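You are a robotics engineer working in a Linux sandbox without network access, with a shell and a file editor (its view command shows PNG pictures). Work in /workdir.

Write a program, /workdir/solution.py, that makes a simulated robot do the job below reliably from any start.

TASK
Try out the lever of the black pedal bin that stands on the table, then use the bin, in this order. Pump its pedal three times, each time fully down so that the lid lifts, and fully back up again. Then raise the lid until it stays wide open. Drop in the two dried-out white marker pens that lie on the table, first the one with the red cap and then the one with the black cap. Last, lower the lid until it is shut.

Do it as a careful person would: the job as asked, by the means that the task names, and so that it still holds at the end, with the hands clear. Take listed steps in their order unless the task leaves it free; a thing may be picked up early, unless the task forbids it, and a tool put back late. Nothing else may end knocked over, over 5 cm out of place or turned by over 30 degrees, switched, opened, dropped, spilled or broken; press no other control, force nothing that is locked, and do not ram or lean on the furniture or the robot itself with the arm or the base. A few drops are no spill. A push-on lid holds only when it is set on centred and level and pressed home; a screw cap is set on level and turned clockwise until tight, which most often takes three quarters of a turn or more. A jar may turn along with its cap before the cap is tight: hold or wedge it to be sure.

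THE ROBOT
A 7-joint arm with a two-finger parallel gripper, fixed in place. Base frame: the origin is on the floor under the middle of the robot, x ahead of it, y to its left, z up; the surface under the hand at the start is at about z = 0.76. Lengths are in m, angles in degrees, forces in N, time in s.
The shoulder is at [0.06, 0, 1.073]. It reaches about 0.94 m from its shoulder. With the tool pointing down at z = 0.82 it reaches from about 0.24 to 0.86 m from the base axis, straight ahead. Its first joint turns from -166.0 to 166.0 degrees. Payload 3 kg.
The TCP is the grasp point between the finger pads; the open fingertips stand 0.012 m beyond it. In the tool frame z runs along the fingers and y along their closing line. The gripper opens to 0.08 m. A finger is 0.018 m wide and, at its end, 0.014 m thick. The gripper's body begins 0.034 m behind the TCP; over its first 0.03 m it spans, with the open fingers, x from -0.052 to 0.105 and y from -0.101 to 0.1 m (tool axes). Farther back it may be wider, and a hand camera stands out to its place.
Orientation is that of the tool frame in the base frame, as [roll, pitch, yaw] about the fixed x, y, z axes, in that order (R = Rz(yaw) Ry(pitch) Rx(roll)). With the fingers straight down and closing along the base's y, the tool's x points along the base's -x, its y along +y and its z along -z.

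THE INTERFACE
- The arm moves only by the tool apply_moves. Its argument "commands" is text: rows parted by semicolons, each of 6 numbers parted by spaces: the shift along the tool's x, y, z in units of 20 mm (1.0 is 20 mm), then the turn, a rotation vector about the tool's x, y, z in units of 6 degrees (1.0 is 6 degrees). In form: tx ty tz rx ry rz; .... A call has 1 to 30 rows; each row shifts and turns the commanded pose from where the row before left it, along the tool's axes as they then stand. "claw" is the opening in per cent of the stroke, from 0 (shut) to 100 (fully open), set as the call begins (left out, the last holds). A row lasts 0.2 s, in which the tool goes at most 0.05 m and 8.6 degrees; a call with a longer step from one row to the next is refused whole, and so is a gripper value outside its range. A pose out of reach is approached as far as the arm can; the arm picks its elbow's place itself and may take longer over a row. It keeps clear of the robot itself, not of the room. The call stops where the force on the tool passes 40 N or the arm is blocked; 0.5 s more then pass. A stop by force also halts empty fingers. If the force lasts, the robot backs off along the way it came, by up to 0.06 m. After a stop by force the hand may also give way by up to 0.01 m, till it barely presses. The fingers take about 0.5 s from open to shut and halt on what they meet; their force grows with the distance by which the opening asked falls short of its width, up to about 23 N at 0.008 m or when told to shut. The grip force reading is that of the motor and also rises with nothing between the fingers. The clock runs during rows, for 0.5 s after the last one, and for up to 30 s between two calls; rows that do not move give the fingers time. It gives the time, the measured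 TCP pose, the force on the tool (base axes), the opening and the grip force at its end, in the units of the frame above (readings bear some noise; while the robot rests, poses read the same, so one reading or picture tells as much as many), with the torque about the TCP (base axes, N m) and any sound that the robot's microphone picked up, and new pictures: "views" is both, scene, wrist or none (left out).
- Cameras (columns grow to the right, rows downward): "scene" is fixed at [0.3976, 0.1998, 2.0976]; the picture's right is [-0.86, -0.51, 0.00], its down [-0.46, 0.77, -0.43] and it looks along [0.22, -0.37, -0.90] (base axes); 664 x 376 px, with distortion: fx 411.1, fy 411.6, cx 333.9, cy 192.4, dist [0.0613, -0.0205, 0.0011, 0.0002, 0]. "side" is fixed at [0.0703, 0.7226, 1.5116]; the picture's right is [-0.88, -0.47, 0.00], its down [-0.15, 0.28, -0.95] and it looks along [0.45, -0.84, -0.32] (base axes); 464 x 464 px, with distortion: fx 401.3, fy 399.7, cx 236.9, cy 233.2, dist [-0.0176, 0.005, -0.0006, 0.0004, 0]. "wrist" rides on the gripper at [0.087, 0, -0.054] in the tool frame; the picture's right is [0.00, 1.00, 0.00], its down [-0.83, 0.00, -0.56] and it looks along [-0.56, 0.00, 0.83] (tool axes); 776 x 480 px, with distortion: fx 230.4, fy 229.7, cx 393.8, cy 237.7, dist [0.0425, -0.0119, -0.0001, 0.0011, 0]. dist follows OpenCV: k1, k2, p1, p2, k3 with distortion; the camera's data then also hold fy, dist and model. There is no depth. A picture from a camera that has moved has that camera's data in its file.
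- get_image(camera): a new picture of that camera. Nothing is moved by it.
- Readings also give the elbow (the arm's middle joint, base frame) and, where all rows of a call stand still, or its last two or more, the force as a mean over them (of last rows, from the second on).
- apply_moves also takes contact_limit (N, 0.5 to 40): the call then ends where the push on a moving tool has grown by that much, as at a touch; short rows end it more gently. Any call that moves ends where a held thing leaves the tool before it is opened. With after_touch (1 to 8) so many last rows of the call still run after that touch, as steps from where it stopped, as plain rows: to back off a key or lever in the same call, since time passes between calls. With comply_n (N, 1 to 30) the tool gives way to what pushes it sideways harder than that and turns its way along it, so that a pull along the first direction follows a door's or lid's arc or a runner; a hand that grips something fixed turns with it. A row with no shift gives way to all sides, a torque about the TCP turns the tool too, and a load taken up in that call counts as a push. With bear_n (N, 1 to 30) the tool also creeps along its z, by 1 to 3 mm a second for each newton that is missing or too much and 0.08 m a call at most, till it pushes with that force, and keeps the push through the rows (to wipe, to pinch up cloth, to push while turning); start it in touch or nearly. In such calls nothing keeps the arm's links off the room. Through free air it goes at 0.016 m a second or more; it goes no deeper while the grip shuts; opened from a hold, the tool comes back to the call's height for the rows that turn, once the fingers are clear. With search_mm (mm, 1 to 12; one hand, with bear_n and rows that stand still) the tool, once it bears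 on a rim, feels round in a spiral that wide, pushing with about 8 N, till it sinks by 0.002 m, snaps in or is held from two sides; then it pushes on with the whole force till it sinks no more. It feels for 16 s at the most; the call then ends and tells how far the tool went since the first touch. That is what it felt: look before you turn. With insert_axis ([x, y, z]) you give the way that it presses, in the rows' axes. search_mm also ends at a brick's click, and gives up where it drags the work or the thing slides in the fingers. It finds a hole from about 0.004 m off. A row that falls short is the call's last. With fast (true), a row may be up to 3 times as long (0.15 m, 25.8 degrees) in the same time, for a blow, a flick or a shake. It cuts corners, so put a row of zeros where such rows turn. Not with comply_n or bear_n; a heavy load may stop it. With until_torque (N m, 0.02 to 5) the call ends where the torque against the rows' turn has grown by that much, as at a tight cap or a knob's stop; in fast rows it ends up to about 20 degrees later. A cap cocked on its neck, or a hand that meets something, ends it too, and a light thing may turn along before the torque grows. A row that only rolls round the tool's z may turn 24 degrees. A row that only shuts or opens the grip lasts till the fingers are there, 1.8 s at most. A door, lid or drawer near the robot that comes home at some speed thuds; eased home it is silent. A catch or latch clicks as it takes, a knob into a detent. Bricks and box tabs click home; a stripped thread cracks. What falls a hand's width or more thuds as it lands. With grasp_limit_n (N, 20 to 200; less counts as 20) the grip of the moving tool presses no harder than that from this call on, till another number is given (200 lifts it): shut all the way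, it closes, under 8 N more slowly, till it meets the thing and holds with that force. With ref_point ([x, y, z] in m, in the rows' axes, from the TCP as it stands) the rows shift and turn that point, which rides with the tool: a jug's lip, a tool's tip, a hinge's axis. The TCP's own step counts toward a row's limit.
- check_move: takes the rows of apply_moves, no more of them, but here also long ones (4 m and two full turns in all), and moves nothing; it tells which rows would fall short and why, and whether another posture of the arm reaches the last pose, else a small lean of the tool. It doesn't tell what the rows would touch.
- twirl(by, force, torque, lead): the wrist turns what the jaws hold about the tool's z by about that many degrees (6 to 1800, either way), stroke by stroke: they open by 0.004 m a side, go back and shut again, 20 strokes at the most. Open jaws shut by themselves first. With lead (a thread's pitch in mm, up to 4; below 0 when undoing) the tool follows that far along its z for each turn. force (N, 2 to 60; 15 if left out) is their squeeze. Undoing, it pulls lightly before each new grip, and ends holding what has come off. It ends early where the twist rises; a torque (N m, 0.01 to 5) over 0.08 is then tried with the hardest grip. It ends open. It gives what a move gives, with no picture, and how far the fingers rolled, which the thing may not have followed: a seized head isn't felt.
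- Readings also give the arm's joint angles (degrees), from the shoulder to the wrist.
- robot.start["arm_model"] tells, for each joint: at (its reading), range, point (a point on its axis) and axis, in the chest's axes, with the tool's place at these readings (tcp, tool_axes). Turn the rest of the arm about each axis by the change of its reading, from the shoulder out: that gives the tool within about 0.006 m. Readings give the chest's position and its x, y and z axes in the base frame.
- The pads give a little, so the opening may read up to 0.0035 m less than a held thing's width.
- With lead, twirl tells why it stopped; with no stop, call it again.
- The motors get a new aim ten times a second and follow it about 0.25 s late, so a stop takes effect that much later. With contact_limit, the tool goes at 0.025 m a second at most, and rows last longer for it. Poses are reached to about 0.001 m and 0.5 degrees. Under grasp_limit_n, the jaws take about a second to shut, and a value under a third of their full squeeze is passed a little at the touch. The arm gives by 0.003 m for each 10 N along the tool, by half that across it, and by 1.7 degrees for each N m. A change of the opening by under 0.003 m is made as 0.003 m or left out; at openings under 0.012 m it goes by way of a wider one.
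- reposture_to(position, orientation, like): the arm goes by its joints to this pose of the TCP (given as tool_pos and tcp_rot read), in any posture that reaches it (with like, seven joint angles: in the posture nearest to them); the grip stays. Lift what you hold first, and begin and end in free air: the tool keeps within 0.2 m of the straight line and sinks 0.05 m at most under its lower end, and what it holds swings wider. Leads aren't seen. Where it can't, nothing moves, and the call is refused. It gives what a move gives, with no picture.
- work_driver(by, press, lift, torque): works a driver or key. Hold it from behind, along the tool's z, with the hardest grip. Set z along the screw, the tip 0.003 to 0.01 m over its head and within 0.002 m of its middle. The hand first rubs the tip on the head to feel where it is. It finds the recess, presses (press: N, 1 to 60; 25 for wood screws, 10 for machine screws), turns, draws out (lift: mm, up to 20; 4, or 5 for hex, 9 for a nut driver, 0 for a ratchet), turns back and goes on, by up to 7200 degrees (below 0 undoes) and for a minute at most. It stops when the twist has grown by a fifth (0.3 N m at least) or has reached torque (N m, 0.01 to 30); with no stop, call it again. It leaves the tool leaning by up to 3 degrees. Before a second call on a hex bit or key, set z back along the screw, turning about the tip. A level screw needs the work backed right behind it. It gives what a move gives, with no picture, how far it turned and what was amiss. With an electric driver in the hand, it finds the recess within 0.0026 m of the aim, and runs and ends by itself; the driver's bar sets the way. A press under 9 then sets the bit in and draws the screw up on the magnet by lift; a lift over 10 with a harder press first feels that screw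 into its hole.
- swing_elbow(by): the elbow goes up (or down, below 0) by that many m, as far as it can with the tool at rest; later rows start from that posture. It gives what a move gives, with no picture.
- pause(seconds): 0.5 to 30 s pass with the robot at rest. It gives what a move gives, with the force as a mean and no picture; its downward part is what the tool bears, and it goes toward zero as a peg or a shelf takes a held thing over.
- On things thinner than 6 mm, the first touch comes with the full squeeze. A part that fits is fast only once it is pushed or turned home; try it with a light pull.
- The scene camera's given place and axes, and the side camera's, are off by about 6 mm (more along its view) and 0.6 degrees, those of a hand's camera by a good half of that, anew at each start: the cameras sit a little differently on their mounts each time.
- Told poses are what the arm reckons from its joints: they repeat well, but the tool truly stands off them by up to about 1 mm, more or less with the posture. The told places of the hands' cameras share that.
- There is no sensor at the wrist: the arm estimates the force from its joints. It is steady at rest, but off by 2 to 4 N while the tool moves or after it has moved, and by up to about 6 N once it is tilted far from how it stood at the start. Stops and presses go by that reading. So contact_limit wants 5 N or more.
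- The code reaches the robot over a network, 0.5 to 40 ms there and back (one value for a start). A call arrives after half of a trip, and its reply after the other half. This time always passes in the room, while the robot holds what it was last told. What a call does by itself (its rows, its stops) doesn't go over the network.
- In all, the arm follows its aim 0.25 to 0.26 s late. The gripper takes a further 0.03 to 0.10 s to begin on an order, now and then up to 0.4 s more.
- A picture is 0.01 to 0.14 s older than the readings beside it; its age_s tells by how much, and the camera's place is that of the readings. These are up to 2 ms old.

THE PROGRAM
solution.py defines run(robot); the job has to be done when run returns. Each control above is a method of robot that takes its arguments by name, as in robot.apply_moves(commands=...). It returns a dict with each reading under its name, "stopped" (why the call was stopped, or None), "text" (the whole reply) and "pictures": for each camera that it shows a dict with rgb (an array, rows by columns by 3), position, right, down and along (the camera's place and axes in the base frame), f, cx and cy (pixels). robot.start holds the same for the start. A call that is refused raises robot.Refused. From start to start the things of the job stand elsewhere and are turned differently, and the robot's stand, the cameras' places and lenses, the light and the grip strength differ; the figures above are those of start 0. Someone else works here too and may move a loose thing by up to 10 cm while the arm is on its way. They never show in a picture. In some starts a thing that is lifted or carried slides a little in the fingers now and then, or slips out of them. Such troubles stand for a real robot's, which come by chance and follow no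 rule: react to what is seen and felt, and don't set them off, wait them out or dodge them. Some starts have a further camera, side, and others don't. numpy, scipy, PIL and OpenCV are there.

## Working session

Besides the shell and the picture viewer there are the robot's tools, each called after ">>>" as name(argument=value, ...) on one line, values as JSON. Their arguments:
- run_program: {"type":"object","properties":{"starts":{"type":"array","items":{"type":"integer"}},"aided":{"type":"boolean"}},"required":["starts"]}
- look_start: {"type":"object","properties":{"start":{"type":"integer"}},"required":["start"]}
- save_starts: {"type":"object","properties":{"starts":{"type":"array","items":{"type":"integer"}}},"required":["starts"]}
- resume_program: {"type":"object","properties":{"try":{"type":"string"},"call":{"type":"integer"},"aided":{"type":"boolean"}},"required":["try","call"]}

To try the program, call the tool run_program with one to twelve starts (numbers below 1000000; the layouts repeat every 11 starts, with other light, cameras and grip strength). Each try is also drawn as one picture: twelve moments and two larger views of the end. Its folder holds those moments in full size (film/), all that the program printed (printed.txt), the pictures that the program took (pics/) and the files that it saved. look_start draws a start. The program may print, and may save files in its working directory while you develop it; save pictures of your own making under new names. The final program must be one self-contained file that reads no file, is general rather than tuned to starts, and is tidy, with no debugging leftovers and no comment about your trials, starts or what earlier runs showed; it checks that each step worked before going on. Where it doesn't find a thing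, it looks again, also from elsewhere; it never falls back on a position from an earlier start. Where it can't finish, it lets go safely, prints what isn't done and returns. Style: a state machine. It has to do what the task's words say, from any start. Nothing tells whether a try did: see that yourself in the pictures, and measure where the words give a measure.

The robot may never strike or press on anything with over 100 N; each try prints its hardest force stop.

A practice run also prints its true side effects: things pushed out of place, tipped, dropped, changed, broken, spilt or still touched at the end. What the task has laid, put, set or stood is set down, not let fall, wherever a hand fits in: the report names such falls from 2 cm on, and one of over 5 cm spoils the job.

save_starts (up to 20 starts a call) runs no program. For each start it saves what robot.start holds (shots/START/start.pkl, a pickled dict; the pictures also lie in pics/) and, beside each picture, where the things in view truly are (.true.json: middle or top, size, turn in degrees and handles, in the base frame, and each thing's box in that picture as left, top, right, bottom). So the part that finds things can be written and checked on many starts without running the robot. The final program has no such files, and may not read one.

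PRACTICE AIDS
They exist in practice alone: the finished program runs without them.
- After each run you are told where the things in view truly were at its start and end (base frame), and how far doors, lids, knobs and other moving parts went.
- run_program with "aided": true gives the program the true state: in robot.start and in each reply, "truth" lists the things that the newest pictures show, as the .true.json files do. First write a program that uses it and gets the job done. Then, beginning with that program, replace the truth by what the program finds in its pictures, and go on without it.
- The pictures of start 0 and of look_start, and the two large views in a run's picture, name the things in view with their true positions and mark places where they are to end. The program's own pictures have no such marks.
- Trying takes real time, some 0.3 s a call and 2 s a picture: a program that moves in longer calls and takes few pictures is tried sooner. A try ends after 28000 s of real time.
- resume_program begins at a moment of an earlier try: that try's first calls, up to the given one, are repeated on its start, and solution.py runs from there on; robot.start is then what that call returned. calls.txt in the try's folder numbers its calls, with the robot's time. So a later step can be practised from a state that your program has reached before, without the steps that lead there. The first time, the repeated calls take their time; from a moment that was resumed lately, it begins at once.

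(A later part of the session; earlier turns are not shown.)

```bash
cd /workdir; cat src/s4_arm.py
```

```text
# ----------------------------------------------------------------------------------------------
# The arm: its model and its moves
# ----------------------------------------------------------------------------------------------

FINGERTIP = 0.012
FULL_OPENING = 0.08
NO_LOAD = np.zeros((0, 3))
CAMERA_PLACE = np.array([0.087, 0.0, -0.054])
CAMERA_AXES = frame([-0.56, 0.0, 0.83], [1.0, 0.0, 0.0])
HAND = np.vstack([
    box_points((-0.021, 0.021), (-0.103, 0.103), (-0.075, -0.034), 0.021),
    box_points((-0.024, 0.024), (-0.1, 0.1), (-0.12, -0.09), 0.05),
    box_points((-0.052, -0.03), (-0.021, 0.021), (-0.083, -0.044), 0.022),
    box_points((-0.013, 0.013), (-0.013, 0.013), (-0.027, -0.002), 0.03) @ CAMERA_AXES.T
    + CAMERA_PLACE,
    np.linspace([0.035, 0, -0.093], [0.08, 0, -0.075], 4),
    box_points((-0.018, 0.018), (-0.095, -0.06), (-0.15, -0.115), 0.04),
    rings([(0.046, -0.112), (0.046, -0.14), (0.046, -0.17)], 12)])
PAD = box_points((-0.009, 0.009), (0.0, 0.014), (-0.006, FINGERTIP), 0.02)
KNUCKLE = box_points((-0.0105, 0.0105), (0.012, 0.026), (-0.034, -0.02), 0.03)
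FINGER = np.vstack([PAD, KNUCKLE])


def both_fingers(points, opening):
    one = points + [0, opening / 2, 0]
    return np.vstack([one, one * [1, -1, 1]])


def hand_points(opening, pads=True):
    """Points on the hand's surface, in the tool frame."""
    return np.vstack([HAND, both_fingers(FINGER if pads else KNUCKLE, opening)])


def placed(points, p, R):
    """Tool-frame points at each of the poses (p, R)."""
    return p[..., None, :] + points @ np.swapaxes(R, -1, -2)


class Chain:
    """Kinematics of the arm, for many postures at once."""

    LEAST_ELBOW_BEND = np.radians(28)

    def __init__(self, start):
        model = start["arm_model"]
        chest, axes = np.array(start["chest position"]), np.array(start["chest axes"])
        self.at = np.radians(model["at"])
        self.low, self.high = np.radians(model["range"]).T
        self.low[3] = self.LEAST_ELBOW_BEND
        self.points = np.array(model["point"]) @ axes + chest
        self.axes = unit(np.array(model["axis"]) @ axes)
        self.tcp = np.array(model["tcp"]) @ axes + chest
        self.tool = (np.array(model["tool_axes"]) @ axes).T

    def forward(self, q):
        """Tool positions and axes, and a point and the direction of each joint's axis."""
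        R, shift, points, axes = np.tile(np.eye(3), (len(q), 1, 1)), 0.0, [], []
        for i in range(7):
            points.append(R @ self.points[i] + shift)
            axes.append(R @ self.axes[i])
            R = R @ turn((q[:, i:i + 1] - self.at[i]) * self.axes[i])
            shift = points[-1] - R @ self.points[i]
        return R @ self.tcp + shift, R @ self.tool, np.stack(points, 1), np.stack(axes, 1)

    def solve(self, p, R, q, steps):
        """Postures near q that reach the poses, and how far each one falls short."""
        for _ in range(steps):
            tcp, tool, points, axes = self.forward(q)
            miss = np.hstack([p - tcp, 0.3 * turn_of(R @ tool.transpose(0, 2, 1))])
            if np.abs(miss).max() < 3e-4:
                break
            effect = np.concatenate([np.cross(axes, tcp[:, None] - points), 0.3 * axes], 2)
            normal = effect.transpose(0, 2, 1) @ effect + 4e-4 * np.eye(6)
            step = (effect @ np.linalg.solve(normal, miss[..., None]))[..., 0]
            step *= np.minimum(1, 0.3 / (np.abs(step).max(1, keepdims=True) + 1e-9))
            q = np.clip(q + step, self.low, self.high)
        return q, np.linalg.norm(miss, axis=1)

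    def links(self, q):
        """Spheres that cover the arm from elbow to wrist: centres and radii."""
        tcp, tool, points, axes = self.forward(q)
        elbow, wrist, along, aside = points[:, 3], points[:, 4], axes[:, 4], axes[:, 5]
        back = -tool[:, :, 2]
        spheres = [(elbow + 0.06 * axes[:, 3], 0.062), (elbow - 0.06 * axes[:, 3], 0.062),
                   (wrist - 0.3 * along, 0.062), (wrist - 0.23 * along, 0.06),
                   (wrist - 0.16 * along + 0.06 * aside, 0.045),
                   (wrist - 0.08 * along + 0.085 * aside, 0.042),
                   (wrist + 0.08 * aside, 0.052), (wrist + 0.01 * aside, 0.056),
                   (tcp + 0.2 * back, 0.05), (tcp + 0.245 * back, 0.05),
                   ((wrist + tcp + 0.207 * back) / 2, 0.05)]
        return np.stack([c for c, _ in spheres], 1), np.array([r for _, r in spheres])

    def slack(self, q):
        """The least angle that is left to a joint's limit."""
        return np.minimum(q - self.low, self.high - q).min(-1)


class Room:
    """What the arm has to keep clear of."""

    COLUMN = ((0.05, 0.0), 0.1, 0.0, 1.14)
    MAST = ((-0.18, 0.165), 0.08, 0.0, 1.65)
    UNSEEN_HEIGHT = 0.16

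    def __init__(self):
        self.bin, self.lid, self.clutter, self.pens = None, 0.0, None, {}

    def gap(self, points, ignore=None):
        """Distance from the nearest thing, leaving out the pen of the colour to ignore."""
        height = points[..., 2] - TABLE_Z
        gaps = [cylinder_gap(points, *self.COLUMN), cylinder_gap(points, *self.MAST), height]
        gaps.append(self.clutter.gap(points) if self.clutter else height - self.UNSEEN_HEIGHT)
        if self.bin:
            gaps.append(self.bin.gap(points, self.lid))
        gaps += [pen.gap(points) for colour, pen in self.pens.items() if colour != ignore]
        return np.minimum.reduce(gaps)


class Trouble(Exception):
    """A step did not go as planned."""


class Arm:
    """Moves the robot, and remembers its last readings and the pose last asked of it."""

    TRAVEL_GAP = 0.05
    JOINT_WEIGHTS = np.array([1.0, 1.0, 1.0, 0.8, 0.5, 0.5, 0.3])
    USUAL = np.array([0.0, 0.2, 0.0, 1.8, 0.0, 1.2, -0.8])
    USUAL_SPREAD = np.array([0.6, 0.3, 0.7, 0.3, 2.0, 0.3, 2.4])

    def __init__(self, robot, room):
        self.robot, self.room = robot, room
        self.chain = Chain(robot.start)
        self.random = np.random.default_rng(0)
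        self.load = NO_LOAD
        self.take(robot.start)

    def take(self, reply, aim=None):
        self.reply = reply
        self.p = np.array(reply["tool_pos"])
        self.R = Rotation.from_euler("xyz", reply["tcp_rot"], degrees=True).as_matrix()
        self.q = np.radians(reply["joint angles"])
        self.force = np.array(reply["force"])
        self.opening = reply["width"]
        self.stopped = reply["stopped"]
        held_back = aim and not self.stopped and 0.003 < np.linalg.norm(aim[0] - self.p) < 0.015
        self.aim = aim if held_back else (self.p, self.R)

    def held_up(self):
        """How far the hand stays above the pose that it was asked to take."""
        return (self.p - self.aim[0])[2]

    def heard(self, sound):
        return sound in self.reply["text"].partition("heard:")[2]

    # Straight moves

    def glide(self, poses, step=0.03, rest=0, opening=None, **options):
        """Go in straight lines through the poses, then rest for so many rows; tell if it did."""
        p, R = self.aim
        rows, aims = [], []
        for next_p, next_R in poses:
            shift, spin = next_p - p, turn_of(R.T @ next_R)
            count = int(np.ceil(max(np.linalg.norm(shift) / step,
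                                    np.linalg.norm(spin) / np.radians(7), 1e-3)))
            for _ in range(count):
                rows.append(np.r_[R.T @ shift / 0.02, np.degrees(spin) / 6] / count)
                p, R = p + shift / count, R @ turn(spin / count)
                aims.append((p, R))
        rows += [np.zeros(6)] * rest
        aims += [(p, R)] * rest
        if opening is not None:
            options["claw"] = float(100 * opening / FULL_OPENING)
        for first in range(0, len(rows), 30):
            text = "; ".join(" ".join(f"{v:.5f}" for v in row) for row in rows[first:first + 30])
            self.take(self.robot.apply_moves(commands=text, **options), aims[first:first + 30][-1])
            if self.stopped:
                return False
        return np.linalg.norm(self.p - p) < 0.015

    def withdraw(self, poses, **options):
        """Go through the poses, and go on if a held thing slips out on the way."""
        for pose in poses:
            if not self.glide([pose], **options) and "left the tool" in (self.stopped or ""):
                self.glide([pose], **options)

    def shift(self, by, **options):
        return self.glide([(self.aim[0] + by, self.aim[1])], **options)

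    def grip(self, opening):
        self.glide([], rest=3, opening=opening)

    def release(self, opening):
        self.grip(opening)
        self.load = NO_LOAD

    # Planned moves

    def link_gaps(self, q):
        centres, radii = self.chain.links(q)
        return (self.room.gap(centres) - radii).min(-1)

    def gaps(self, q):
        """How clear of the room the arm, the hand and its load are in each posture."""
        points = np.vstack([hand_points(self.opening), self.load])
        hand = self.room.gap(placed(points, *self.chain.forward(q)[:2])).min(-1)
        return np.minimum(hand, self.link_gaps(q))

    def follow(self, p, R, q, steps=12):
        """For each way (p: ways x poses x 3), a first posture near q and the way's ease.

        The ease is in metres of clearance: at most 0, less where the links come near the room,
        a joint nears its limit or the posture is far from the present one.
        """
        first, worst = self.chain.solve(p[:, 0], R[:, 0], q, steps)
        q, slack, gap, jump = first, self.chain.slack(first), self.link_gaps(first), 0.0
        for k in range(1, p.shape[1]):
            before = q
            q, miss = self.chain.solve(p[:, k], R[:, k], q, 8)
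            worst, jump = np.maximum(worst, miss), np.maximum(jump, np.abs(q - before).max(1))
            slack, gap = np.minimum(slack, self.chain.slack(q)), np.minimum(gap, self.link_gaps(q))
        ease = (np.minimum(gap - 0.03, 0) + 0.04 * np.minimum(slack - 0.15, 0)
                + 0.05 * np.minimum(0.5 - jump, 0) - 0.001 * np.abs(first[:, 2])
                - 0.001 * np.linalg.norm((first - self.q) * self.JOINT_WEIGHTS, axis=1))
        return first, np.where((worst < 0.001) & (gap > 0.005), ease, -np.inf)

    def postures(self, p, R, tries):
        """For each way, the best of several first postures and its ease."""
        ways = len(p)
        p, R = np.repeat(p, tries, 0), np.repeat(R, tries, 0)
        q = self.USUAL + self.random.uniform(-1, 1, (len(p), 7)) * self.USUAL_SPREAD
        q[:, 0] += np.arctan2(p[:, 0, 1], p[:, 0, 0])
        q[::tries] = self.q
        q, ease = self.follow(p, R, q, steps=40)
        best = np.arange(ways) * tries + ease.reshape(ways, tries).argmax(1)
        return q[best], ease[best]

    def choose(self, plan):
        """Search a plan's choices for the best that the arm can do; also give its first posture."""
        low, high = np.array(plan.LIMITS).T
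        choices = self.random.uniform(low, high, (plan.SAMPLES, len(low)))
        merits = np.concatenate([plan.merits(some) for some in np.array_split(choices, 8)])
        best = np.argsort(-merits)[:200]
        choices = choices[best]
        q, ease = self.postures(*plan.poses(choices), tries=6)
        totals = merits[best] + ease
        for scale in np.geomspace(0.15, 0.02, plan.ROUNDS):
            best = np.argsort(-totals)[:25]
            parents = np.tile(best, 6)
            noise = self.random.normal(0, scale, (len(parents), len(low) + 7))
            noise *= self.random.random(noise.shape) < 0.6
            varied = np.clip(choices[parents] + noise[:, 7:] * (high - low), low, high)
            varied_q, ease = self.follow(*plan.poses(varied), q[parents] + 2 * noise[:, :7])
            choices, q = np.vstack([choices[best], varied]), np.vstack([q[best], varied_q])
            totals = np.r_[totals[best], plan.merits(varied) + ease]
        best = np.argmax(totals)
        if not np.isfinite(totals[best]):
            raise Trouble(f"the arm can't reach {plan.GOAL}")
        return choices[best], q[best]

    def route(self, goal):
        """Postures that lead to the goal clear of the room.

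        Where the straight way is not clear, a tree of ways grows from each end till they meet.
        """
        ends = np.array([self.q, goal])
        end_gaps = self.gaps(ends)

        def apart(a, b):
            return np.linalg.norm((a - b) * self.JOINT_WEIGHTS, axis=-1)

        def roomy(q):
            near_ends = (end_gaps - 0.01 + 0.04 * apart(q[:, None], ends)).min(1)
            return self.gaps(q) > np.minimum(near_ends, self.TRAVEL_GAP)

        def clear(a, b):
            return roomy(np.linspace(a, b, 5 + int(20 * apart(a, b)))).all()

        def shortened(way):
            if len(way) == 1:
                return []
            skip = next(k for k in range(len(way) - 1, 0, -1) if k == 1 or clear(way[0], way[k]))
            return [way[skip]] + shortened(way[skip:])

        if clear(*ends):
            return [goal]
        trees = [[self.q]], [[goal]]
        for wildness in (0.4, 0.7, 1.0, 1.0, 1.0, 1.0):
            detours = self.detours(goal, wildness)
            for q in detours[roomy(detours)]:
                joined = []
                for tree in trees:
                    nearest = sorted(tree, key=lambda way: apart(way[-1], q))[:3]
                    way = next((way for way in nearest if clear(way[-1], q)), None)
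                    if way:
                        tree.append(way + [q])
                        joined.append(way)
                if len(joined) == 2:
                    return shortened(joined[0] + [q] + joined[1][::-1])
        raise Trouble("found no clear way for the arm")

    def detours(self, goal, wildness, count=120):
        """Postures off the straight way to the goal, mostly higher or nearer the robot."""
        shares = self.random.uniform(-0.4, 1.4, (count, 1))
        shares = np.clip(shares + self.random.normal(0, 0.2 * wildness, (count, 7)), 0, 1)
        q = self.q + shares * (goal - self.q)
        p, R = self.chain.forward(q)[:2]
        outward = unit(p * [1, 1, 0])
        aside = wildness * self.random.uniform((-0.3, -0.25, -0.05), (0.1, 0.25, 0.4), (count, 3))
        p += aside[:, :1] * outward + aside[:, 1:2] * np.cross(UP, outward) + aside[:, 2:] * UP
        q = self.chain.solve(p, R, q, 5)[0]
        return q[self.chain.slack(q) > 0.05]

    def travel(self, goal):
        """Go by the joints to a posture, in steps short enough to keep to the checked route."""
        for corner in self.route(goal):
            begin = self.q
            count = int(np.ceil(np.abs((corner - begin) * self.JOINT_WEIGHTS).max() / 0.6 + 1e-3))
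            for q in np.linspace(begin, corner, count + 1)[1:]:
                p, R = (v[0] for v in self.chain.forward(q[None])[:2])
                angles = Rotation.from_matrix(R).as_euler("xyz", degrees=True)
                self.take(self.robot.reposture_to(position=p.tolist(), orientation=angles.tolist(),
                                                  like=np.degrees(q).tolist()), (p, R))
                if self.stopped:
                    raise Trouble(f"a move was stopped: {self.stopped}")

    def aim_camera(self, eye, target, widest_roll=50):
        """Bring the hand's camera to a place, or as near as it gets, and point it at the target."""
        rolls = np.radians(np.arange(-widest_roll, widest_roll + 1, 25))
        toward_robot = unit(self.chain.points[0] - eye)
        ways = []
        for back in (0.0, 0.05, 0.1, 0.15):
            place = eye + back * toward_robot
            for roll in rolls:
                camera = frame(target - place, toward_robot * [1, 1, 0] - 0.5 * UP)
                R = camera @ turn(roll * UP) @ CAMERA_AXES.T
                ways.append((place - R @ CAMERA_PLACE, R, -0.2 * back - 0.004 * abs(roll / rolls[0])))
        p, R, merits = (np.array(v) for v in zip(*ways))
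        q, ease = self.postures(p[:, None], R[:, None], tries=8)
        gaps = self.gaps(q)
        totals = merits + ease + 2 * np.minimum(gaps - self.TRAVEL_GAP, 0)
        totals[gaps < 0.02] = -np.inf
        if not np.isfinite(totals.max()):
            raise Trouble("the arm can't bring its camera where it should look from")
        self.travel(q[np.argmax(totals)])
```

```bash
cd /workdir; cat src/s5_plans.py
```

```text
# ----------------------------------------------------------------------------------------------
# Plans: each turns rows of free choices into ways (lists of hand poses) and rates them
# ----------------------------------------------------------------------------------------------

POINTING_DOWN = np.diag([1.0, -1.0, -1.0])


def leaning(lean_x, lean_y, yaw):
    """Tool axes that point down, turned by the yaw, with the wrist leaning toward x and y."""
    return turn(np.c_[-lean_y, lean_x, 0 * yaw]) @ turn(yaw[:, None] * UP) @ POINTING_DOWN


def clearance_merit(gaps):
    """Clearance counts in full while it is scarce, and little beyond that."""
    return 0.85 * np.minimum(gaps, 0.016) + 0.15 * np.minimum(gaps, 0.04)


class Plan:
    SAMPLES = 1600
    ROUNDS = 10

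    def __init__(self, room):
        self.room = room

    @property
    def bin(self):
        return self.room.bin

    def way(self, choice):
        """The poses of one choice."""
        p, R = self.poses(choice[None])
        return list(zip(p[0], R[0]))

    @staticmethod
    def unturned(p, R):
        """Ways along each of which the hand keeps its axes."""
        return p, np.repeat(R[:, None], p.shape[1], 1)


class FingerPlan(Plan):
    """Work with one finger of the open hand, which keeps the hand off the bin's wall.

    The first choices are the hand's two leans, its yaw and the finger.
    """

    SAMPLES = 4000
    ROUNDS = 24

    @staticmethod
    def finger(choices, points):
        """Points of the finger that works, in the tool frame."""
        return (points + [0, FULL_OPENING / 2, 0]) * np.where(choices[:, 3:4, None] > 0, 1, [1, -1, 1])

    def rest_of_hand(self, choices):
        idle = self.finger(-choices, FINGER)
        return np.concatenate([np.tile(HAND, (len(choices), 1, 1)), idle], 1)[:, None]


class PedalPlan(FingerPlan):
    """Press the pedal. The way: entry, look, over the clutter, hover, pedal down."""

    GOAL = "the pedal"
    LIMITS = [(0.0, 0.9), (-0.7, 0.7), (-np.pi, np.pi), (-1, 1), (0.15, 0.167), (-0.038, 0.038)]
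    HOVER = 0.01

    def poses(self, choices):
        R = self.bin.axes @ leaning(*choices[:, :3].T)
        pad = self.finger(choices, PAD) @ R.transpose(0, 2, 1)
        tip = pad[np.arange(len(R)), pad[..., 2].argmin(1)]
        touch = self.bin.world(np.c_[choices[:, 4:], np.full(len(R), Bin.PEDAL_Z)]) - tip
        steps = np.array([(0.05, 0.04 * self.bin.side, 0.2), (0, 0, 0.14), (0, 0, 0.07),
                          (0, 0, self.HOVER), (0, 0, -Bin.PEDAL_TRAVEL - 0.002)])
        return self.unturned(touch[:, None] + steps @ self.bin.axes.T, R)

    def gaps(self, choices):
        p, R = self.poses(choices)
        hand = placed(self.rest_of_hand(choices), p[:, [0, 1, 4]], R[:, :3])
        finger = placed(self.finger(choices, FINGER), p[:, 2], R[:, 2])
        return np.minimum(self.room.gap(hand).min((1, 2)), self.room.gap(finger).min(1))

    def merits(self, choices):
        near_edge = np.maximum(abs(choices[:, 4:]) - (0.16, 0.025), 0).sum(1)
        return clearance_merit(self.gaps(choices)) - 0.15 * near_edge


class NudgePlan(FingerPlan):
    """Push a pen that lies along the bin's wall lengthwise, till it stands off the wall.

    The way: entry, over the pen's end, behind it, pushed.
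    """

    GOAL = "the pen's end"
    LIMITS = [(-0.9, 0.9), (-0.9, 0.9), (-np.pi, np.pi), (-1, 1), (-1, 1), (0.04, 0.12)]

    def __init__(self, room, pen):
        super().__init__(room)
        self.pen = pen

    def ahead(self, choices):
        return np.sign(choices[:, 4:5]) * self.pen.axis

    def poses(self, choices):
        R, ahead = leaning(*choices[:, :3].T), self.ahead(choices)
        pad = self.finger(choices, PAD[PAD[:, 2] > 0]) @ R.transpose(0, 2, 1)
        tip = np.c_[pad[..., :2].mean(1), pad[..., 2].min(1)]
        behind = self.pen.middle - (Pen.LENGTH / 2 + 0.02) * ahead - 0.006 * UP - tip
        stops = [behind + 0.05 * self.bin.outward(behind) + 0.17 * UP, behind + 0.09 * UP, behind,
                 behind + choices[:, 5:] * ahead]
        return self.unturned(np.stack(stops, 1), R)

    def gaps(self, choices):
        p, R = self.poses(choices)
        hand = placed(self.rest_of_hand(choices), p, R)
        finger = placed(self.finger(choices, FINGER)[:, None], p + 0.01 * UP, R)
        return np.minimum(self.room.gap(hand).min((1, 2)),
                          self.room.gap(finger, self.pen.colour).min((1, 2)) + 0.004)

    def merits(self, choices):
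        ahead = self.ahead(choices)
        pushed = self.pen.middle + (choices[:, 5:] - 0.01) * ahead
        slant = abs(np.sum(leaning(*choices[:, :3].T)[..., 2] * ahead, 1))
        return (np.minimum(self.gaps(choices), 0.006) + 0.3 * self.bin.gap(pushed, 0.0)
                - 0.01 * slant - 0.2 * np.linalg.norm(pushed[:, :2], axis=1))


class LidPlan(Plan):
    """Take the lid's tab loosely between the fingers, from the side, and turn it about the hinge.

    The way: look, at the tab, five steps of the arc, backed off.
    """

    GOAL = "the lid's tab"
    LIMITS = [(np.radians(48), np.radians(57))]
    SAMPLES = 24
    ROUNDS = 3
    BACK = 0.1

    def __init__(self, room, end):
        super().__init__(room)
        self.end = end

    def pose(self, bearing, lid, back=0.0):
        """The hand's pose at the tab, coming from that bearing and backed off so far."""
        mirror = [1, self.bin.side, 1]
        R = frame(-heading(bearing) * mirror, heading(bearing + np.pi / 2) * mirror)
        p = np.array([0.145, 0.02, Bin.TAB_Z]) * mirror - back * R[..., 2]
        return self.bin.world(Bin.swing(p, lid)), self.bin.axes @ turn([0, -lid, 0]) @ R

    def poses(self, choices):
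        arc = [(lid, 0.0) for lid in np.linspace(self.room.lid, self.end, 6)]
        stops = [(self.room.lid, self.BACK), *arc, (self.end, self.BACK)]
        p, R = zip(*[self.pose(choices[:, 0], *stop) for stop in stops])
        return np.stack(p, 1), np.stack(R, 1)

    def merits(self, choices):
        return -0.03 * abs(choices[:, 0] - np.radians(53))


class PickPlan(Plan):
    """Take a pen from above. The jaws may stand askew to it: it lines up as they shut.

    The way: entry, over the pen, at the pen.
    """

    GOAL = "the pen"
    LIMITS = [(-0.053, 0.053), (-0.8, 0.8), (-0.9, 0.9), (-0.2, 0.2), (-1, 1)]

    def __init__(self, room, pen):
        super().__init__(room)
        self.pen = pen

    @staticmethod
    def opening(choices):
        return 0.036 + 0.035 * abs(choices[..., 1])

    def pads(self, choices):
        pads = PAD + self.opening(choices)[:, None, None] * [0, 0.5, 0]
        return np.concatenate([pads, pads * [1, -1, 1]], 1)

    def held(self, choice):
        """The pen as it lies between the shut jaws."""
        along, askew = choice[:2]
        axis = turn(askew * UP) @ self.pen.axis
        middle = self.pen.middle + along * (self.pen.axis - axis)
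        return Pen(self.pen.colour, middle - Pen.BARREL_OFFSET * axis, axis)

    def poses(self, choices):
        along, askew, pitch, roll, flip = choices.T
        yaw = np.arctan2(*self.pen.axis[1::-1]) + askew + np.pi * (flip > 0)
        R = (leaning(0 * yaw, 0 * yaw, yaw) @ turn(pitch[:, None] * [0, 1, 0])
             @ turn(roll[:, None] * [1, 0, 0]))
        lowest = (self.pads(choices) @ R.transpose(0, 2, 1))[..., 2].min(1)
        rise = TABLE_Z + 0.002 - lowest - self.pen.middle[2]
        p = self.pen.middle + along[:, None] * self.pen.axis + rise[:, None] * UP
        steps = np.array([0.17 * UP + 0.04 * self.bin.outward(self.pen.middle), 0.09 * UP, 0 * UP])
        return self.unturned(p[:, None] + steps, R)

    def gaps(self, choices):
        p, R = self.poses(choices)
        hand = placed(hand_points(0.06, pads=False), p, R)
        pads = placed(self.pads(choices), p[:, 2] + 0.012 * UP, R[:, 2])
        swung = np.array([self.held(choice).hull() for choice in choices])
        return np.minimum.reduce([self.room.gap(hand, self.pen.colour).min((1, 2)),
                                  self.room.gap(pads, self.pen.colour).min(1) + 0.008,
                                  self.bin.gap(swung, 0.0).min(1) + 0.012])

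    def merits(self, choices):
        along, askew, pitch, roll, _ = abs(choices).T
        return (clearance_merit(self.gaps(choices)) - 4 * along ** 2 - 0.016 * askew ** 2
                - 0.006 * pitch ** 2 - 0.03 * roll)


class DropPlan(Plan):
    """Bring the held pen into the middle of the bin's mouth, as low as the hand can go.

    The way: entry, over the mouth, in the mouth.
    """

    GOAL = "the bin's mouth"
    LIMITS = [(-0.8, 0.8), (-0.8, 0.8), (-np.pi, np.pi), (-0.04, 0.04), (-0.04, 0.04), (-0.02, 0.06)]
    SAMPLES = 800
    ROUNDS = 6

    def __init__(self, room, load):
        super().__init__(room)
        self.load = load

    def poses(self, choices):
        R = leaning(*choices[:, :3].T)
        p = self.bin.origin + Bin.RIM_Z * UP + choices[:, 3:] - R @ self.load.mean(0)
        inward = -unit(self.bin.origin * [1, 1, 0])
        steps = np.array([0.13 * UP + 0.08 * inward, 0.07 * UP, 0 * UP])
        return self.unturned(p[:, None] + steps, R)

    def gaps(self, choices):
        points = np.vstack([hand_points(0.05), self.load])
        return self.room.gap(placed(points, *self.poses(choices))).min((1, 2))

    def merits(self, choices):
        p, R = self.poses(choices)
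        spread = np.linalg.norm(self.bin.local(placed(self.load, p[:, 2], R[:, 2]))[..., :2], axis=2)
        return (np.minimum(self.gaps(choices), 0.025) - 0.1 * choices[:, 5]
                - np.maximum(spread.max(1) - 0.08, 0))
```

```bash
cd /workdir; cat src/s6_job.py; cat dev/dbg.py; cat dev/harness_wall.py
```

```text
# ----------------------------------------------------------------------------------------------
# Taking pictures
# ----------------------------------------------------------------------------------------------

class Eyes:
    """Takes pictures and marks the parts of them that the robot itself hides."""

    FINGER = np.vstack([box_points((-0.012, 0.012), (-0.002, 0.017), (-0.008, 0.014), 1),
                        box_points((-0.014, 0.014), (0.0, 0.031), (-0.036, -0.03), 1)])
    PALM = box_points((-0.021, 0.021), (-0.11, 0.11), (-0.075, -0.034), 0.01)
    BALL = unit(box_points((-1, 1), (-1, 1), (-1, 1), 1))

    def __init__(self, robot, arm):
        self.robot, self.arm = robot, arm
        self.hand_mount, self.scene_mount = np.zeros(6), np.zeros(6)

    def glance(self):
        """The hand camera's view, once the arm is at rest."""
        arm = self.arm
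        arm.glide([], rest=1, views="wrist")
        view = View(arm.reply["pictures"]["wrist"], self.hand_mount)
        finger = self.FINGER + [0, arm.opening / 2, 0]
        view.clear -= view.cover([placed(part, arm.p, arm.R)
                                  for part in (finger, finger * [1, -1, 1], self.PALM, arm.load)])
        dbg(self, "", "view")
        return view

    def look(self, eye, target, **options):
        self.arm.aim_camera(eye, target, **options)
        return self.glance()

    def scene(self):
        """The fixed camera's view."""
        arm = self.arm
        view = View(self.robot.get_image(camera="scene")["pictures"]["scene"], self.scene_mount)
        centres, radii = arm.chain.links(arm.q[None])
        balls = [centre + 1.2 * radius * self.BALL for centre, radius in zip(centres[0], radii)]
        view.clear -= view.cover(balls + [placed(HAND, arm.p, arm.R)])
        return view


# ----------------------------------------------------------------------------------------------
# The job
# ----------------------------------------------------------------------------------------------

class State(Enum):
    SURVEY = "find the bin and the pens"
    PUMP = "pump the pedal"
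    RAISE = "raise the lid"
    SEARCH = "find a missing pen"
    FETCH = "pick up a pen"
    NUDGE = "push a pen off the bin's wall"
    DROP = "drop the pen into the bin"
    PUT_BACK = "set the held pen down again"
    LOWER = "lower the lid"
    CHECK = "withdraw and check the result"
    GIVE_UP = "let go and report"
    END = "end"


class Job:
    """The state machine. Each state's method does one step, checks it and gives the next state.

    Any trouble leads back to the survey, and from there to the first step that is not done.
    """

    PUMPS = 3
    PEN_ORDER = ("red", "black")
    TROUBLES_PER_STATE = 6
    MOST_NUDGES = 3
    BIN_SUPPORT = 0.24
    PEN_SCORE = 0.38
    TOUCH = 8

    # Camera places and their targets: in the base frame, and then from the bin's foot.
    OVERVIEWS = [((0.35, y, 1.5), (0.7, y, TABLE_Z)) for y in (0.0, 0.25, -0.25)]
    TABLE_VIEWS = [((-0.05, 0.46, 0.5), (-0.05, 0.15, 0.05)),
                   ((-0.3, 0.27, 0.5), (-0.05, 0.12, 0.1))]
    PEDAL_VIEWS = [((0.19, 0.13, 0.53), (0.15, 0.0, 0.2)), ((0.45, 0.3, 0.38), (0.1, 0.05, 0.18))]
    MOUTH_VIEW = ((0.02, 0.02, 0.55), (0.0, 0.0, 0.0))

    def __init__(self, robot):
        self.room = Room()
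        self.arm = Arm(robot, self.room)
        self.eyes = Eyes(robot, self.arm)
        self.failures = (Trouble, robot.Refused)
        self.known_bin = None
        self.last_pick = None
        self.pumps, self.nudges, self.white_inside = 0, 0, 0.0
        self.pens_left = list(self.PEN_ORDER)
        self.troubles = {state: 0 for state in State}
        self.steps = {
            State.SURVEY: self.survey, State.PUMP: self.pump, State.RAISE: self.raise_lid,
            State.SEARCH: self.search, State.FETCH: self.fetch, State.NUDGE: self.nudge,
            State.DROP: self.drop, State.PUT_BACK: self.put_back, State.LOWER: self.lower_lid,
            State.CHECK: self.check, State.GIVE_UP: self.give_up}

    def run(self):
        state = State.SURVEY
        while state is not State.END:
            try:
                dbg(self, state.name)
                state = self.steps[state]()
            except self.failures as trouble:
                print(f"Trying to {state.value}: {trouble}.")
                dbg(self, "TROUBLE", trouble)
                self.troubles[state] += 1
                spent = self.troubles[state] >= self.TROUBLES_PER_STATE
                state = State.GIVE_UP if spent else State.SURVEY

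    def next_step(self):
        """The first step that is still to be done."""
        lid_open = self.room.lid > 0
        if self.holds_pen():
            return State.DROP if lid_open else State.PUT_BACK
        if self.pumps < self.PUMPS:
            return State.LOWER if lid_open else State.PUMP
        if not self.pens_left:
            return State.LOWER if lid_open else State.CHECK
        if not lid_open:
            return State.RAISE
        return State.FETCH if self.pens_left[0] in self.room.pens else State.SEARCH

    # Finding things

    def survey(self):
        room, arm, eyes, known = self.room, self.arm, self.eyes, self.known_bin
        if not self.holds_pen():
            arm.load = NO_LOAD
        if room.bin:
            arm.aim_camera(*self.overview())
        if not self.holds_pen():
            arm.grip(FULL_OPENING)
        views = [eyes.glance()]
        far = views + [eyes.scene()]
        room.bin, room.lid = locate_bin(bin_spots(far)[0], far, known)
        room.clutter, room.pens = None, {}
        facing = room.bin.square_to_robot()
        views += [eyes.look(*facing.near_side(view)) for view in self.TABLE_VIEWS]
        room.bin, room.lid = locate_bin(room.bin.pose[:2], views, known)
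        views += [eyes.look(*room.bin.near_side(view)) for view in self.PEDAL_VIEWS]
        bin, room.lid = locate_bin(room.bin.pose[:2], views, known)
        bin = fit_bin(bin, room.lid, views, (10, 6, 4, 3, 2), None if known else eyes.hand_mount)
        supports = [bin_support(bin, room.lid, [view]) for view in views]
        dbg(self, "bin", bin.pose, room.lid, supports)
        if min(supports[1:]) < 0.15 or np.mean(supports) < self.BIN_SUPPORT:
            eyes.hand_mount *= bool(known)
            raise Trouble("the pictures don't agree on where the bin is")
        room.bin = self.known_bin = bin
        fit_bin(bin, room.lid, [eyes.scene()], (8, 5, 3, 2), eyes.scene_mount, play=1e-4)
        room.clutter = Clutter(facing)
        self.note_table(views, facing.near_side([0, 0.15, 0]), 0.55)
        return self.next_step()

    def overview(self):
        """A camera place and target high over the table; another one after each failed survey."""
        return np.array(self.OVERVIEWS[self.troubles[State.SURVEY] % len(self.OVERVIEWS)])

    def note_table(self, views, middle, span):
        """Note the clutter and the wanted pens that these views show; give the pens' colours."""
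        room, found = self.room, {}
        for score, pen in find_pens(views, room.bin, room.lid, middle, span):
            dbg(self, "pen" * int(score > 0.2), pen.colour, score, pen.middle, pen.axis, np.linalg.norm(pen.middle - room.bin.origin))
            if score > self.PEN_SCORE and pen.colour in self.pens_left:
                found.setdefault(pen.colour, pen)
        room.pens.update(found)
        for view in views:
            room.clutter.carve(view, room.bin, room.lid)
        room.clutter.settle(room.bin, room.pens.values())
        return list(found)

    def search(self):
        """Look for the next pen in the bin, where it may have fallen, and then all round it."""
        colour, facing = self.pens_left[0], self.room.bin.square_to_robot()
        if self.last_pick and self.sees_new_pen_inside():
            self.pens_left.pop(0)
            return self.next_step()
        for bearing in np.radians([90, 150, 200, 30, -20]):
            spot = facing.near_side(self.arm.random.uniform(0.25, 0.35) * heading(bearing))
            try:
                self.arm.aim_camera(spot + 0.45 * UP, spot)
            except Trouble:
                continue
            if colour in self.note_table([self.eyes.glance()], spot, 0.35):
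                return State.FETCH
        raise Trouble(f"the {colour} pen is nowhere to be seen")

    def sees_new_pen_inside(self):
        """Whether there is more white in the bin than at the last look into it."""
        bin, before = self.room.bin, self.white_inside
        view = self.eyes.look(*bin.near_side(self.MOUTH_VIEW), widest_roll=175)
        self.white_inside = white_in_bin(view, bin)
        dbg(self, "inside", self.white_inside)
        return self.white_inside > before + 0.25

    def confirm_bin(self):
        """Check from close by that the bin stands where it did, and refine its place."""
        room, view = self.room, self.eyes.glance()
        bin = fit_bin(room.bin, room.lid, [view], (8, 6, 4, 3, 2), play=0.002)
        support = bin_support(bin, room.lid, [view])
        dbg(self, "confirm", (bin.pose - room.bin.pose) * 1000, support)
        if support < self.BIN_SUPPORT or np.linalg.norm(bin.origin - room.bin.origin) > 0.008:
            raise Trouble("the bin is not where it was")
        room.bin = bin

    # The pedal

    def pump(self):
        arm = self.arm
        plan = PedalPlan(self.room)
        choice, posture = arm.choose(plan)
        dbg(self, "pedal", choice, plan.gaps(choice[None]), np.degrees(posture))
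        arm.travel(posture)
        arm.glide([plan.way(choice)[1]])
        self.confirm_bin()
        entry, look, over, hover, down = plan.way(choice)
        try:
            if not arm.glide([over, hover], step=0.005, contact_limit=self.TOUCH):
                raise Trouble("the hand met something over the pedal")
            while self.pumps < self.PUMPS:
                self.stroke(hover, down)
        finally:
            arm.withdraw([over, look, entry])
        return self.next_step()

    def stroke(self, hover, down):
        """Press the pedal till its stop holds the finger back, and let it rise again gently."""
        arm, bin = self.arm, self.room.bin
        top, R = hover[0] - PedalPlan.HOVER * UP, hover[1]
        arm.glide([(down[0] - 0.006 * UP, R)], step=0.004, rest=1)
        clicked = arm.heard("click")
        for _ in range(4):
            dbg(self, "press", (top - arm.p) * 1000, arm.held_up(), arm.force, clicked)
            if arm.stopped or arm.held_up() > 0.006:
                break
            arm.shift(-0.002 * UP, rest=1)
            clicked |= arm.heard("click")
        bottomed = (top - arm.p)[2] > Bin.PEDAL_TRAVEL - 0.006 and arm.held_up() > 0.006
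        lid_up = lid_angle(bin, self.eyes.scene()) or 0.0
        arm.glide([(top - 0.01 * UP, R)], step=0.003)
        arm.glide([(top - 0.001 * UP, R)], step=0.00031)
        arm.glide([hover], step=0.003, rest=2)
        lid_down = lid_angle(bin, self.eyes.scene()) or 0.0
        dbg(self, "stroke", bottomed, lid_up, lid_down)
        if not (bottomed and (clicked or lid_up > np.radians(30))):
            raise Trouble("the pedal did not go down and lift the lid")
        self.pumps += 1
        if lid_down > np.radians(30):
            raise Trouble("the lid did not come down again")

    # The lid

    def raise_lid(self):
        self.swing_lid(Bin.WIDE_OPEN, np.radians([96, 94]))
        return self.next_step()

    def lower_lid(self):
        self.swing_lid(0.0, np.radians([*np.arange(4, -1.1, -0.5), 0]))
        return self.next_step()

    def swing_lid(self, end, last_angles):
        """Guide the lid by its tab to the first of the last angles, then slowly through them."""
        arm, room = self.arm, self.room
        plan = LidPlan(room, end)
        (bearing,), posture = arm.choose(plan)
        dbg(self, "lid", np.degrees(bearing), np.degrees(posture))
        arm.travel(posture)
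        arm.grip(0.04)
        self.confirm_bin()
        arc = np.linspace(room.lid, last_angles[0], 26)[1:]
        try:
            arm.glide([plan.pose(bearing, room.lid, 0.035)])
            if not arm.glide([plan.pose(bearing, room.lid)], step=0.005, contact_limit=self.TOUCH):
                raise Trouble("the fingers met something before the tab")
            arm.grip(0.013)
            arm.glide([plan.pose(bearing, angle) for angle in [*arc, *last_angles[1:]]], rest=1)
            dbg(self, "swung", arm.stopped, arm.force, arm.heard("thud"))
        finally:
            arm.grip(0.04)
            arm.shift(-plan.BACK * arm.R[:, 2])
        angle = lid_angle(room.bin, self.eyes.glance())
        dbg(self, "lid now", angle)
        if angle is None or abs(angle - end) > np.radians(4):
            room.lid = Bin.WIDE_OPEN  # the safer guess for the way to the next survey
            raise Trouble("the lid did not end where it should")
        room.lid = end

    # The pens

    def fetch(self):
        arm, room, colour = self.arm, self.room, self.pens_left[0]
        spot = room.pens[colour].middle
        arm.grip(FULL_OPENING)
        view = self.eyes.look(spot + 0.3 * UP + 0.1 * room.bin.outward(spot), spot)
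        if colour not in self.note_table([view], spot, 0.22):
            raise Trouble(f"the {colour} pen is not where it was")
        plan = PickPlan(room, room.pens[colour])
        choice, posture = arm.choose(plan)
        dbg(self, "pick", choice, plan.gaps(choice[None]), np.degrees(posture))
        at_wall = room.bin.gap(plan.pen.middle, 0.0) < 0.04
        if at_wall and plan.gaps(choice[None])[0] < 0.002 and self.nudges < self.MOST_NUDGES:
            return State.NUDGE
        arm.travel(posture)
        entry, over, (p, R) = plan.way(choice)
        try:
            arm.glide([over], opening=plan.opening(choice))
            self.descend(p + 0.035 * UP, R)
            if not lies_there(plan.pen, self.eyes.glance(), room.bin):
                raise Trouble(f"the {colour} pen is no longer under the hand")
            self.descend(p, R)
            arm.grip(0.0)
            dbg(self, "grip", arm.opening, arm.reply["finger_force"], arm.force)
            if not 0.012 < arm.opening < 0.024:
                arm.grip(plan.opening(choice))
                raise Trouble(f"the fingers did not shut on the {colour} pen")
            arm.load = (plan.held(choice).hull() - p) @ R
            self.last_pick = plan, choice, posture
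            del room.pens[colour]
        finally:
            arm.withdraw([over, entry], step=0.02)
        if not self.holds_pen():
            raise Trouble(f"the {colour} pen slipped out of the fingers")
        return State.DROP

    def nudge(self):
        """Shift the next pen so that it can be taken; the fetch then looks at how it lies."""
        arm = self.arm
        self.nudges += 1
        plan = NudgePlan(self.room, self.room.pens[self.pens_left[0]])
        choice, posture = arm.choose(plan)
        dbg(self, "nudge", choice, plan.gaps(choice[None]), np.degrees(posture))
        arm.travel(posture)
        entry, over, behind, pushed = plan.way(choice)
        try:
            arm.glide([over])
            self.descend(*behind)
            arm.glide([pushed], step=0.004, contact_limit=self.TOUCH)
            arm.glide([behind], step=0.01)
        finally:
            arm.withdraw([over, entry], step=0.02)
        return State.FETCH

    def descend(self, p, R):
        if not self.arm.glide([(p, R)], step=0.005, contact_limit=self.TOUCH):
            raise Trouble("the hand was stopped on its way down")

    def holds_pen(self):
        return len(self.arm.load) > 0 and self.arm.opening > 0.004

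    def drop(self):
        arm = self.arm
        plan = DropPlan(self.room, arm.load)
        choice, posture = arm.choose(plan)
        dbg(self, "drop", choice, plan.gaps(choice[None]), np.degrees(posture))
        arm.travel(posture)
        self.confirm_bin()
        entry, over, inside = plan.way(choice)
        try:
            if arm.glide([over]):
                self.descend(*inside)
            if arm.stopped or not self.holds_pen():
                raise Trouble("the pen did not get to the bin's mouth in the hand")
            arm.release(0.05)
            landed = arm.heard("thud")
            dbg(self, "landed", landed)
        finally:
            arm.withdraw([over, entry])
        arm.grip(FULL_OPENING)
        if not (self.sees_new_pen_inside() or landed):
            raise Trouble("the pen was neither seen in the bin nor heard to land")
        self.pens_left.pop(0)
        return self.next_step()

    def put_back(self):
        """Lay the held pen where it was taken."""
        arm = self.arm
        plan, choice, posture = self.last_pick
        entry, over, at_pen = plan.way(choice)
        arm.travel(posture)
        arm.glide([over])
        arm.glide([at_pen], step=0.005, contact_limit=self.TOUCH)
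        if arm.p[2] < at_pen[0][2] + 0.02:
            arm.release(plan.opening(choice))
        arm.withdraw([over, entry], step=0.02)
        if self.holds_pen():
            raise Trouble("something is in the pen's old place")
        return State.SURVEY

    # Ending

    def check(self):
        self.arm.grip(FULL_OPENING)
        bin = self.room.bin
        angle = lid_angle(bin, self.eyes.look(*bin.near_side(self.TABLE_VIEWS[0])))
        dbg(self, "end", angle)
        if angle is None or angle > np.radians(8):
            raise Trouble("the lid is not seen shut")
        print("The job is done.")
        return State.END

    def give_up(self):
        try:
            if self.holds_pen():
                self.put_back()
            self.arm.aim_camera(*self.overview())
        except self.failures as trouble:
            print(f"Trying to {State.GIVE_UP.value}: {trouble}.")
        undone = [f"pump {k + 1} of the pedal" for k in range(self.pumps, self.PUMPS)]
        undone += [f"dropping the {colour} pen in" for colour in self.pens_left]
        undone.append("shutting the lid" if self.room.lid > 0 or undone else "the last check")
        print(f"Not done: {', '.join(undone)}.")
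        return State.END


def run(robot):
    Job(robot).run()


def dbg(job, *a):
    def f(v):
        if isinstance(v, (np.ndarray, list, tuple)):
            return "[" + " ".join(f(x) for x in v) + "]"
        if isinstance(v, (float, np.floating)):
            return "%.3g" % v if abs(v) >= 1 else "%.4f" % v
        return str(v)
    if a[:2] == ("", "view"):
        import pickle
        arm = job.arm
        with open("views.pkl", "ab") as out:
            pickle.dump(dict(time=arm.reply["time"], lid=arm.room.lid, opening=arm.opening, load=arm.load, p=arm.p, R=arm.R,
                             mount=job.hand_mount.copy(), state=_pics[-1]), out)
    if len(a) == 1:
        _pics.append(a[0])
    if a[0]:
        with open("dbg.txt", "a") as out:
            out.write("%.0f " % job.arm.reply["time"] + " ".join(f(v) for v in a) + "\n")


_take, _init, _view, _pics = Arm.take, Job.__init__, View.__init__, []


def take(self, reply, aim=None):
    _take(self, reply, aim)
    with open("moves.txt", "a") as out:
        out.write("%.1f p %s miss %s f %s tq %s w %.4f q %s %s %s\n" % (
            reply["time"], self.p.round(4), None if aim is None else ((self.p - aim[0]) * 1000).round(1),
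            self.force, reply["wrist_torque"], self.opening, np.degrees(self.q).round().astype(int), self.stopped or "",
            reply.get("text", "").partition("heard")[2][:60].replace("\n", " ")))
    if self.stopped:
        with open("dbg.txt", "a") as out:
            out.write("%.0f STOP %s p %s f %s\n" % (reply["time"], self.stopped, self.p, self.force))


Arm.take = take


_drop = Job.drop


def drop(self):
    colour = self.pens_left[0]
    if colour in self.__dict__.setdefault("shoved", []):
        return _drop(self)
    self.shoved.append(colour)
    arm, room = self.arm, self.room
    bearing = np.radians({"red": 85, "black": 115}[colour])
    along = heading(bearing + np.pi / 2) @ room.bin.axes.T
    held = unit(arm.load[8:].mean(0) - arm.load[:8].mean(0))
    ways = []
    for sign in (1, -1):
        R = frame(sign * along, -UP) @ frame(held, UP).T
        ways.append((room.bin.world(0.1375 * heading(bearing) + 0.375 * UP) - R @ arm.load.mean(0), R))
    p, R = (np.array(v) for v in zip(*ways))
    q, ease = arm.postures(p[:, None] + 0.08 * UP, R[:, None], 20)
    k = ease.argmax()
    arm.travel(q[k])
    arm.glide([(p[k], R[k])], step=0.005, contact_limit=8)
    arm.release(0.04)
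    arm.shift(0.08 * UP)
    return State.SURVEY


Job.drop = drop
Job.PUMPS = 0
```

```bash
cd /workdir; ls runs | tail -30; grep -l -i "no way" runs/*/printed.txt; cat dev/sum.py
```

```text
009_start0
009_start1
009_start2
009_start4
010_start0
010_start10
010_start3
010_start5
010_start6
010_start7
010_start8
010_start9
011_start20
011_start21
011_start22
011_start23
011_start24
011_start25
011_start26
011_start27
011_start28
011_start29
011_start30
012_start22
012_start27
012_start28
012_start29
013_start23
013_start24
013_start25
runs/011_start20/printed.txt
runs/013_start25/printed.txt
import sys,glob,re
for d in sorted(glob.glob(f'/workdir/runs/{sys.argv[1]}_*'),key=lambda s:int(s.split('start')[1])):
    L=[l.split() for l in open(d+'/dbg.txt')]; T=open(d+'/dbg.txt').read().splitlines()
    g=lambda k:[l[2:] for l in L if l[1]==k]
    gap=lambda k:[t.split('] [')[1] [:6] for t in T if t.split()[1]==k]
    sup=[min(map(float,t.rsplit('[',1)[1].strip(']').split())) for t in T if t.split()[1]=='bin']
    print(d.split('/')[-1],'sup',sup,'conf',[l[-1][:4] for l in g('confirm')],'pedal',gap('pedal'),'pick',gap('pick'),'in',[l[0] for l in g('inside')],[l[0][0] for l in g('landed')],
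      'str',[(l[0][0],l[1][:4],l[2][:4]) for l in g('stroke') if l[0]!='True' or abs(float(l[1])-1.19)>0.03 or float(l[2])>0.02],'lid',[l[-1][:4] for l in g('lid') if l[0]=='now'],'end',[l[0][:4] for l in g('end')],'grip',[l[0][2:] for l in g('grip')])
    for t in T:
        if t.split()[1] in('TROUBLE','STOP'): print('     ',t[:170])
```

```bash
cd /workdir; for r in 011_start20 013_start25; do echo == $r; cat runs/$r/printed.txt | head; grep -n -B4 -A3 TROUBLE runs/$r/dbg.txt | cut -c1-220 | head -40; grep -n -i "refus" runs/$r/calls.txt | cut -c1-400; done
```

```text
== 011_start20
Trying to drop the pen into the bin: a move was stopped: the held thing left the tool; the commanded pose is now the measured one.
Trying to lower the lid: it found no way there; nothing moved.
The job is done.
35-186 grip 0.0160 30.8 [-0.9000 0.5000 1.1]
36-189 DROP
37-189 drop [-0.0491 0.0276 2.08 -0.0154 -0.0066 -0.0077] [0.0290] [1.48 14.4 -2.69 76 -0.8538 86.8 59.9]
38-193 STOP the held thing left the tool; the commanded pose is now the measured one p [ 0.5222 -0.0628  1.1211] f [-0.3 -0.7  1. ]
39:193 TROUBLE a move was stopped: the held thing left the tool; the commanded pose is now the measured one
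40-193 SURVEY
41-226 bin [0.7992 -0.0080 1.57] 1.64 [0.5719 0.5189 0.5609 0.5999 0.4616]
42-226 pen black 0.6237 [0.5211 -0.0645 0.7690] [0.5801 -0.8145 -0.0000] 0.2840
--
51-277 landed True
52-288 inside 2
53-288 LOWER
54-288 lid 56.1 [37.7 -7.3 -50.3 93.5 16.1 38.1 -21.7]
55:290 TROUBLE it found no way there; nothing moved
56-290 SURVEY
57-325 bin [0.7995 -0.0070 1.57] 1.64 [0.5659 0.4348 0.5662 0.6306 0.4404]
58-325 pen black 0.2173 [0.2409 0.4141 0.7690] [-0.0728 0.9973 0.0000] 0.6996
== 013_start25
Trying to drop the pen into the bin: it found no way there; nothing moved.
The job is done.
37-222 pen black 0.6519 [0.3653 -0.2923 0.7690] [-0.7003 0.7139 0.0000] 0.3364
38-222 pick [0.0139 0.3193 0.6394 -0.0020 0.5893] [0.0191] [-14.8 -19.4 -17.9 161 122 -2.57 50.9]
39-237 grip 0.0154 36.1 [2.8 0.6000 -1.1]
40-240 DROP
41:240 TROUBLE it found no way there; nothing moved
42-240 SURVEY
43-276 bin [0.5625 -0.5641 0.7807] 1.64 [0.5992 0.6000 0.1605 0.5006 0.5907]
44-276 DROP
```

```bash
cd /workdir; for r in 011_start20:290 013_start25:240; do t=${r#*:}; r=${r%:*}; echo == $r; awk -v t=$t '$1>t-6 && $1<t+5' runs/$r/moves.txt | cut -c1-220; tail -n +1 runs/$r/calls.txt | awk -v t=$t '{print}' | grep -n "reposture" | cut -c1-300 | awk -v t=$t 'BEGIN{}{print}' | grep -E " 2(8[6-9]|9[0-2])\.| 2(39|4[0-2])\." ; done; head -5 runs/013_start25/calls.txt | cut -c1-300
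```

```text
== 011_start20
284.7 p [0.6895 0.03   1.2968] miss [ 0.4 -0.1 -0.6] f [-0.7  0.3 -1.4] tq [-0.04, 0.03, 0.11] w 0.0796 q [  9  16   1  66 -21  97 -18]  
287.0 p [0.7752 0.0503 1.2147] miss [ 0.7 -0.3 -0.3] f [ 0.8  0.1 -0.1] tq [-0.09, 0.18, 0.04] w 0.0796 q [ 14  32   0  57 -37  92 -86]  
287.8 p [0.7751 0.0504 1.2149] miss [-0.1  0.1  0.2] f [ 0.7  0.  -0.3] tq [-0.09, 0.17, 0.05] w 0.0796 q [ 14  32   0  57 -37  92 -86]  
290.2 p [ 0.657  -0.0438  1.3978] miss [ 0.6  1.3 -0.8] f [ 0.1 -0.1 -0.4] tq [-0.05, 0.08, 0.08] w 0.0796 q [ 22   7 -19  67 -23  93 -77]  
293.6 p [ 4.2830e-01 -5.0000e-04  1.4338e+00] miss [ 0.5 -0.5  0.3] f [-0.7  1.2 -1.6] tq [0.01, 0.01, 0.15] w 0.0796 q [  4 -13  -3  75  -1 127   0]  
294.7 p [ 4.2830e-01 -5.0000e-04  1.4339e+00] miss [0.  0.  0.1] f [-0.8  1.1 -1.6] tq [0.01, 0.0, 0.16] w 0.0796 q [  4 -13  -3  75  -1 127   0]  
129:129 240.9 s reposture_to
155:155 287.0 s reposture_to
157:157 290.2 s reposture_to
== 013_start25
235.9 p [ 0.3563 -0.2824  0.7773] miss [ 0.8 -0.   0.2] f [2.8 0.  0.7] tq [0.01, 0.38, 0.19] w 0.0469 q [-29  19 -13 148 152  25  17]  
237.2 p [ 0.3557 -0.2815  0.7774] miss [-0.6  0.9  0.1] f [ 2.8  0.6 -1.1] tq [-0.09, 0.19, 0.09] w 0.0154 q [-29  19 -13 148 153  26  16]  
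238.8 p [ 0.3555 -0.2829  0.8664] miss [-0.  -0.5 -0.7] f [ 1.9  0.7 -1.4] tq [-0.05, 0.16, -0.02] w 0.0154 q [-29   2 -11 152 140  12  29]  
240.3 p [ 0.3328 -0.2502  0.9462] miss [ 0.8 -0.2 -0.9] f [ 4.4  1.3 -1.8] tq [-0.16, 0.3, -0.19] w 0.0154 q [-18 -19 -14 161 121  -1  53]  
242.8 p [ 0.6027 -0.1416  1.2079] miss [-0.   0.2  0.5] f [ 2.7 -0.1 -1.4] tq [-0.07, 0.11, 0.11] w 0.0154 q [-11 -17 -10 132  80  41  35]  
244.7 p [0.5671 0.0292 1.3444] miss [-0.4  0.1  0.1] f [ 2.5 -0.2 -0.2] tq [-0.01, 0.19, 0.14] w 0.0158 q [ -4 -15  -6 104  40  84  18]  
129:129 242.8 s reposture_to
149:149 291.4 s reposture_to
1 1.1 s apply_moves
2 1.9 s apply_moves
3 1.9 s get_image
4 4.9 s reposture_to
5 6.4 s reposture_to
```

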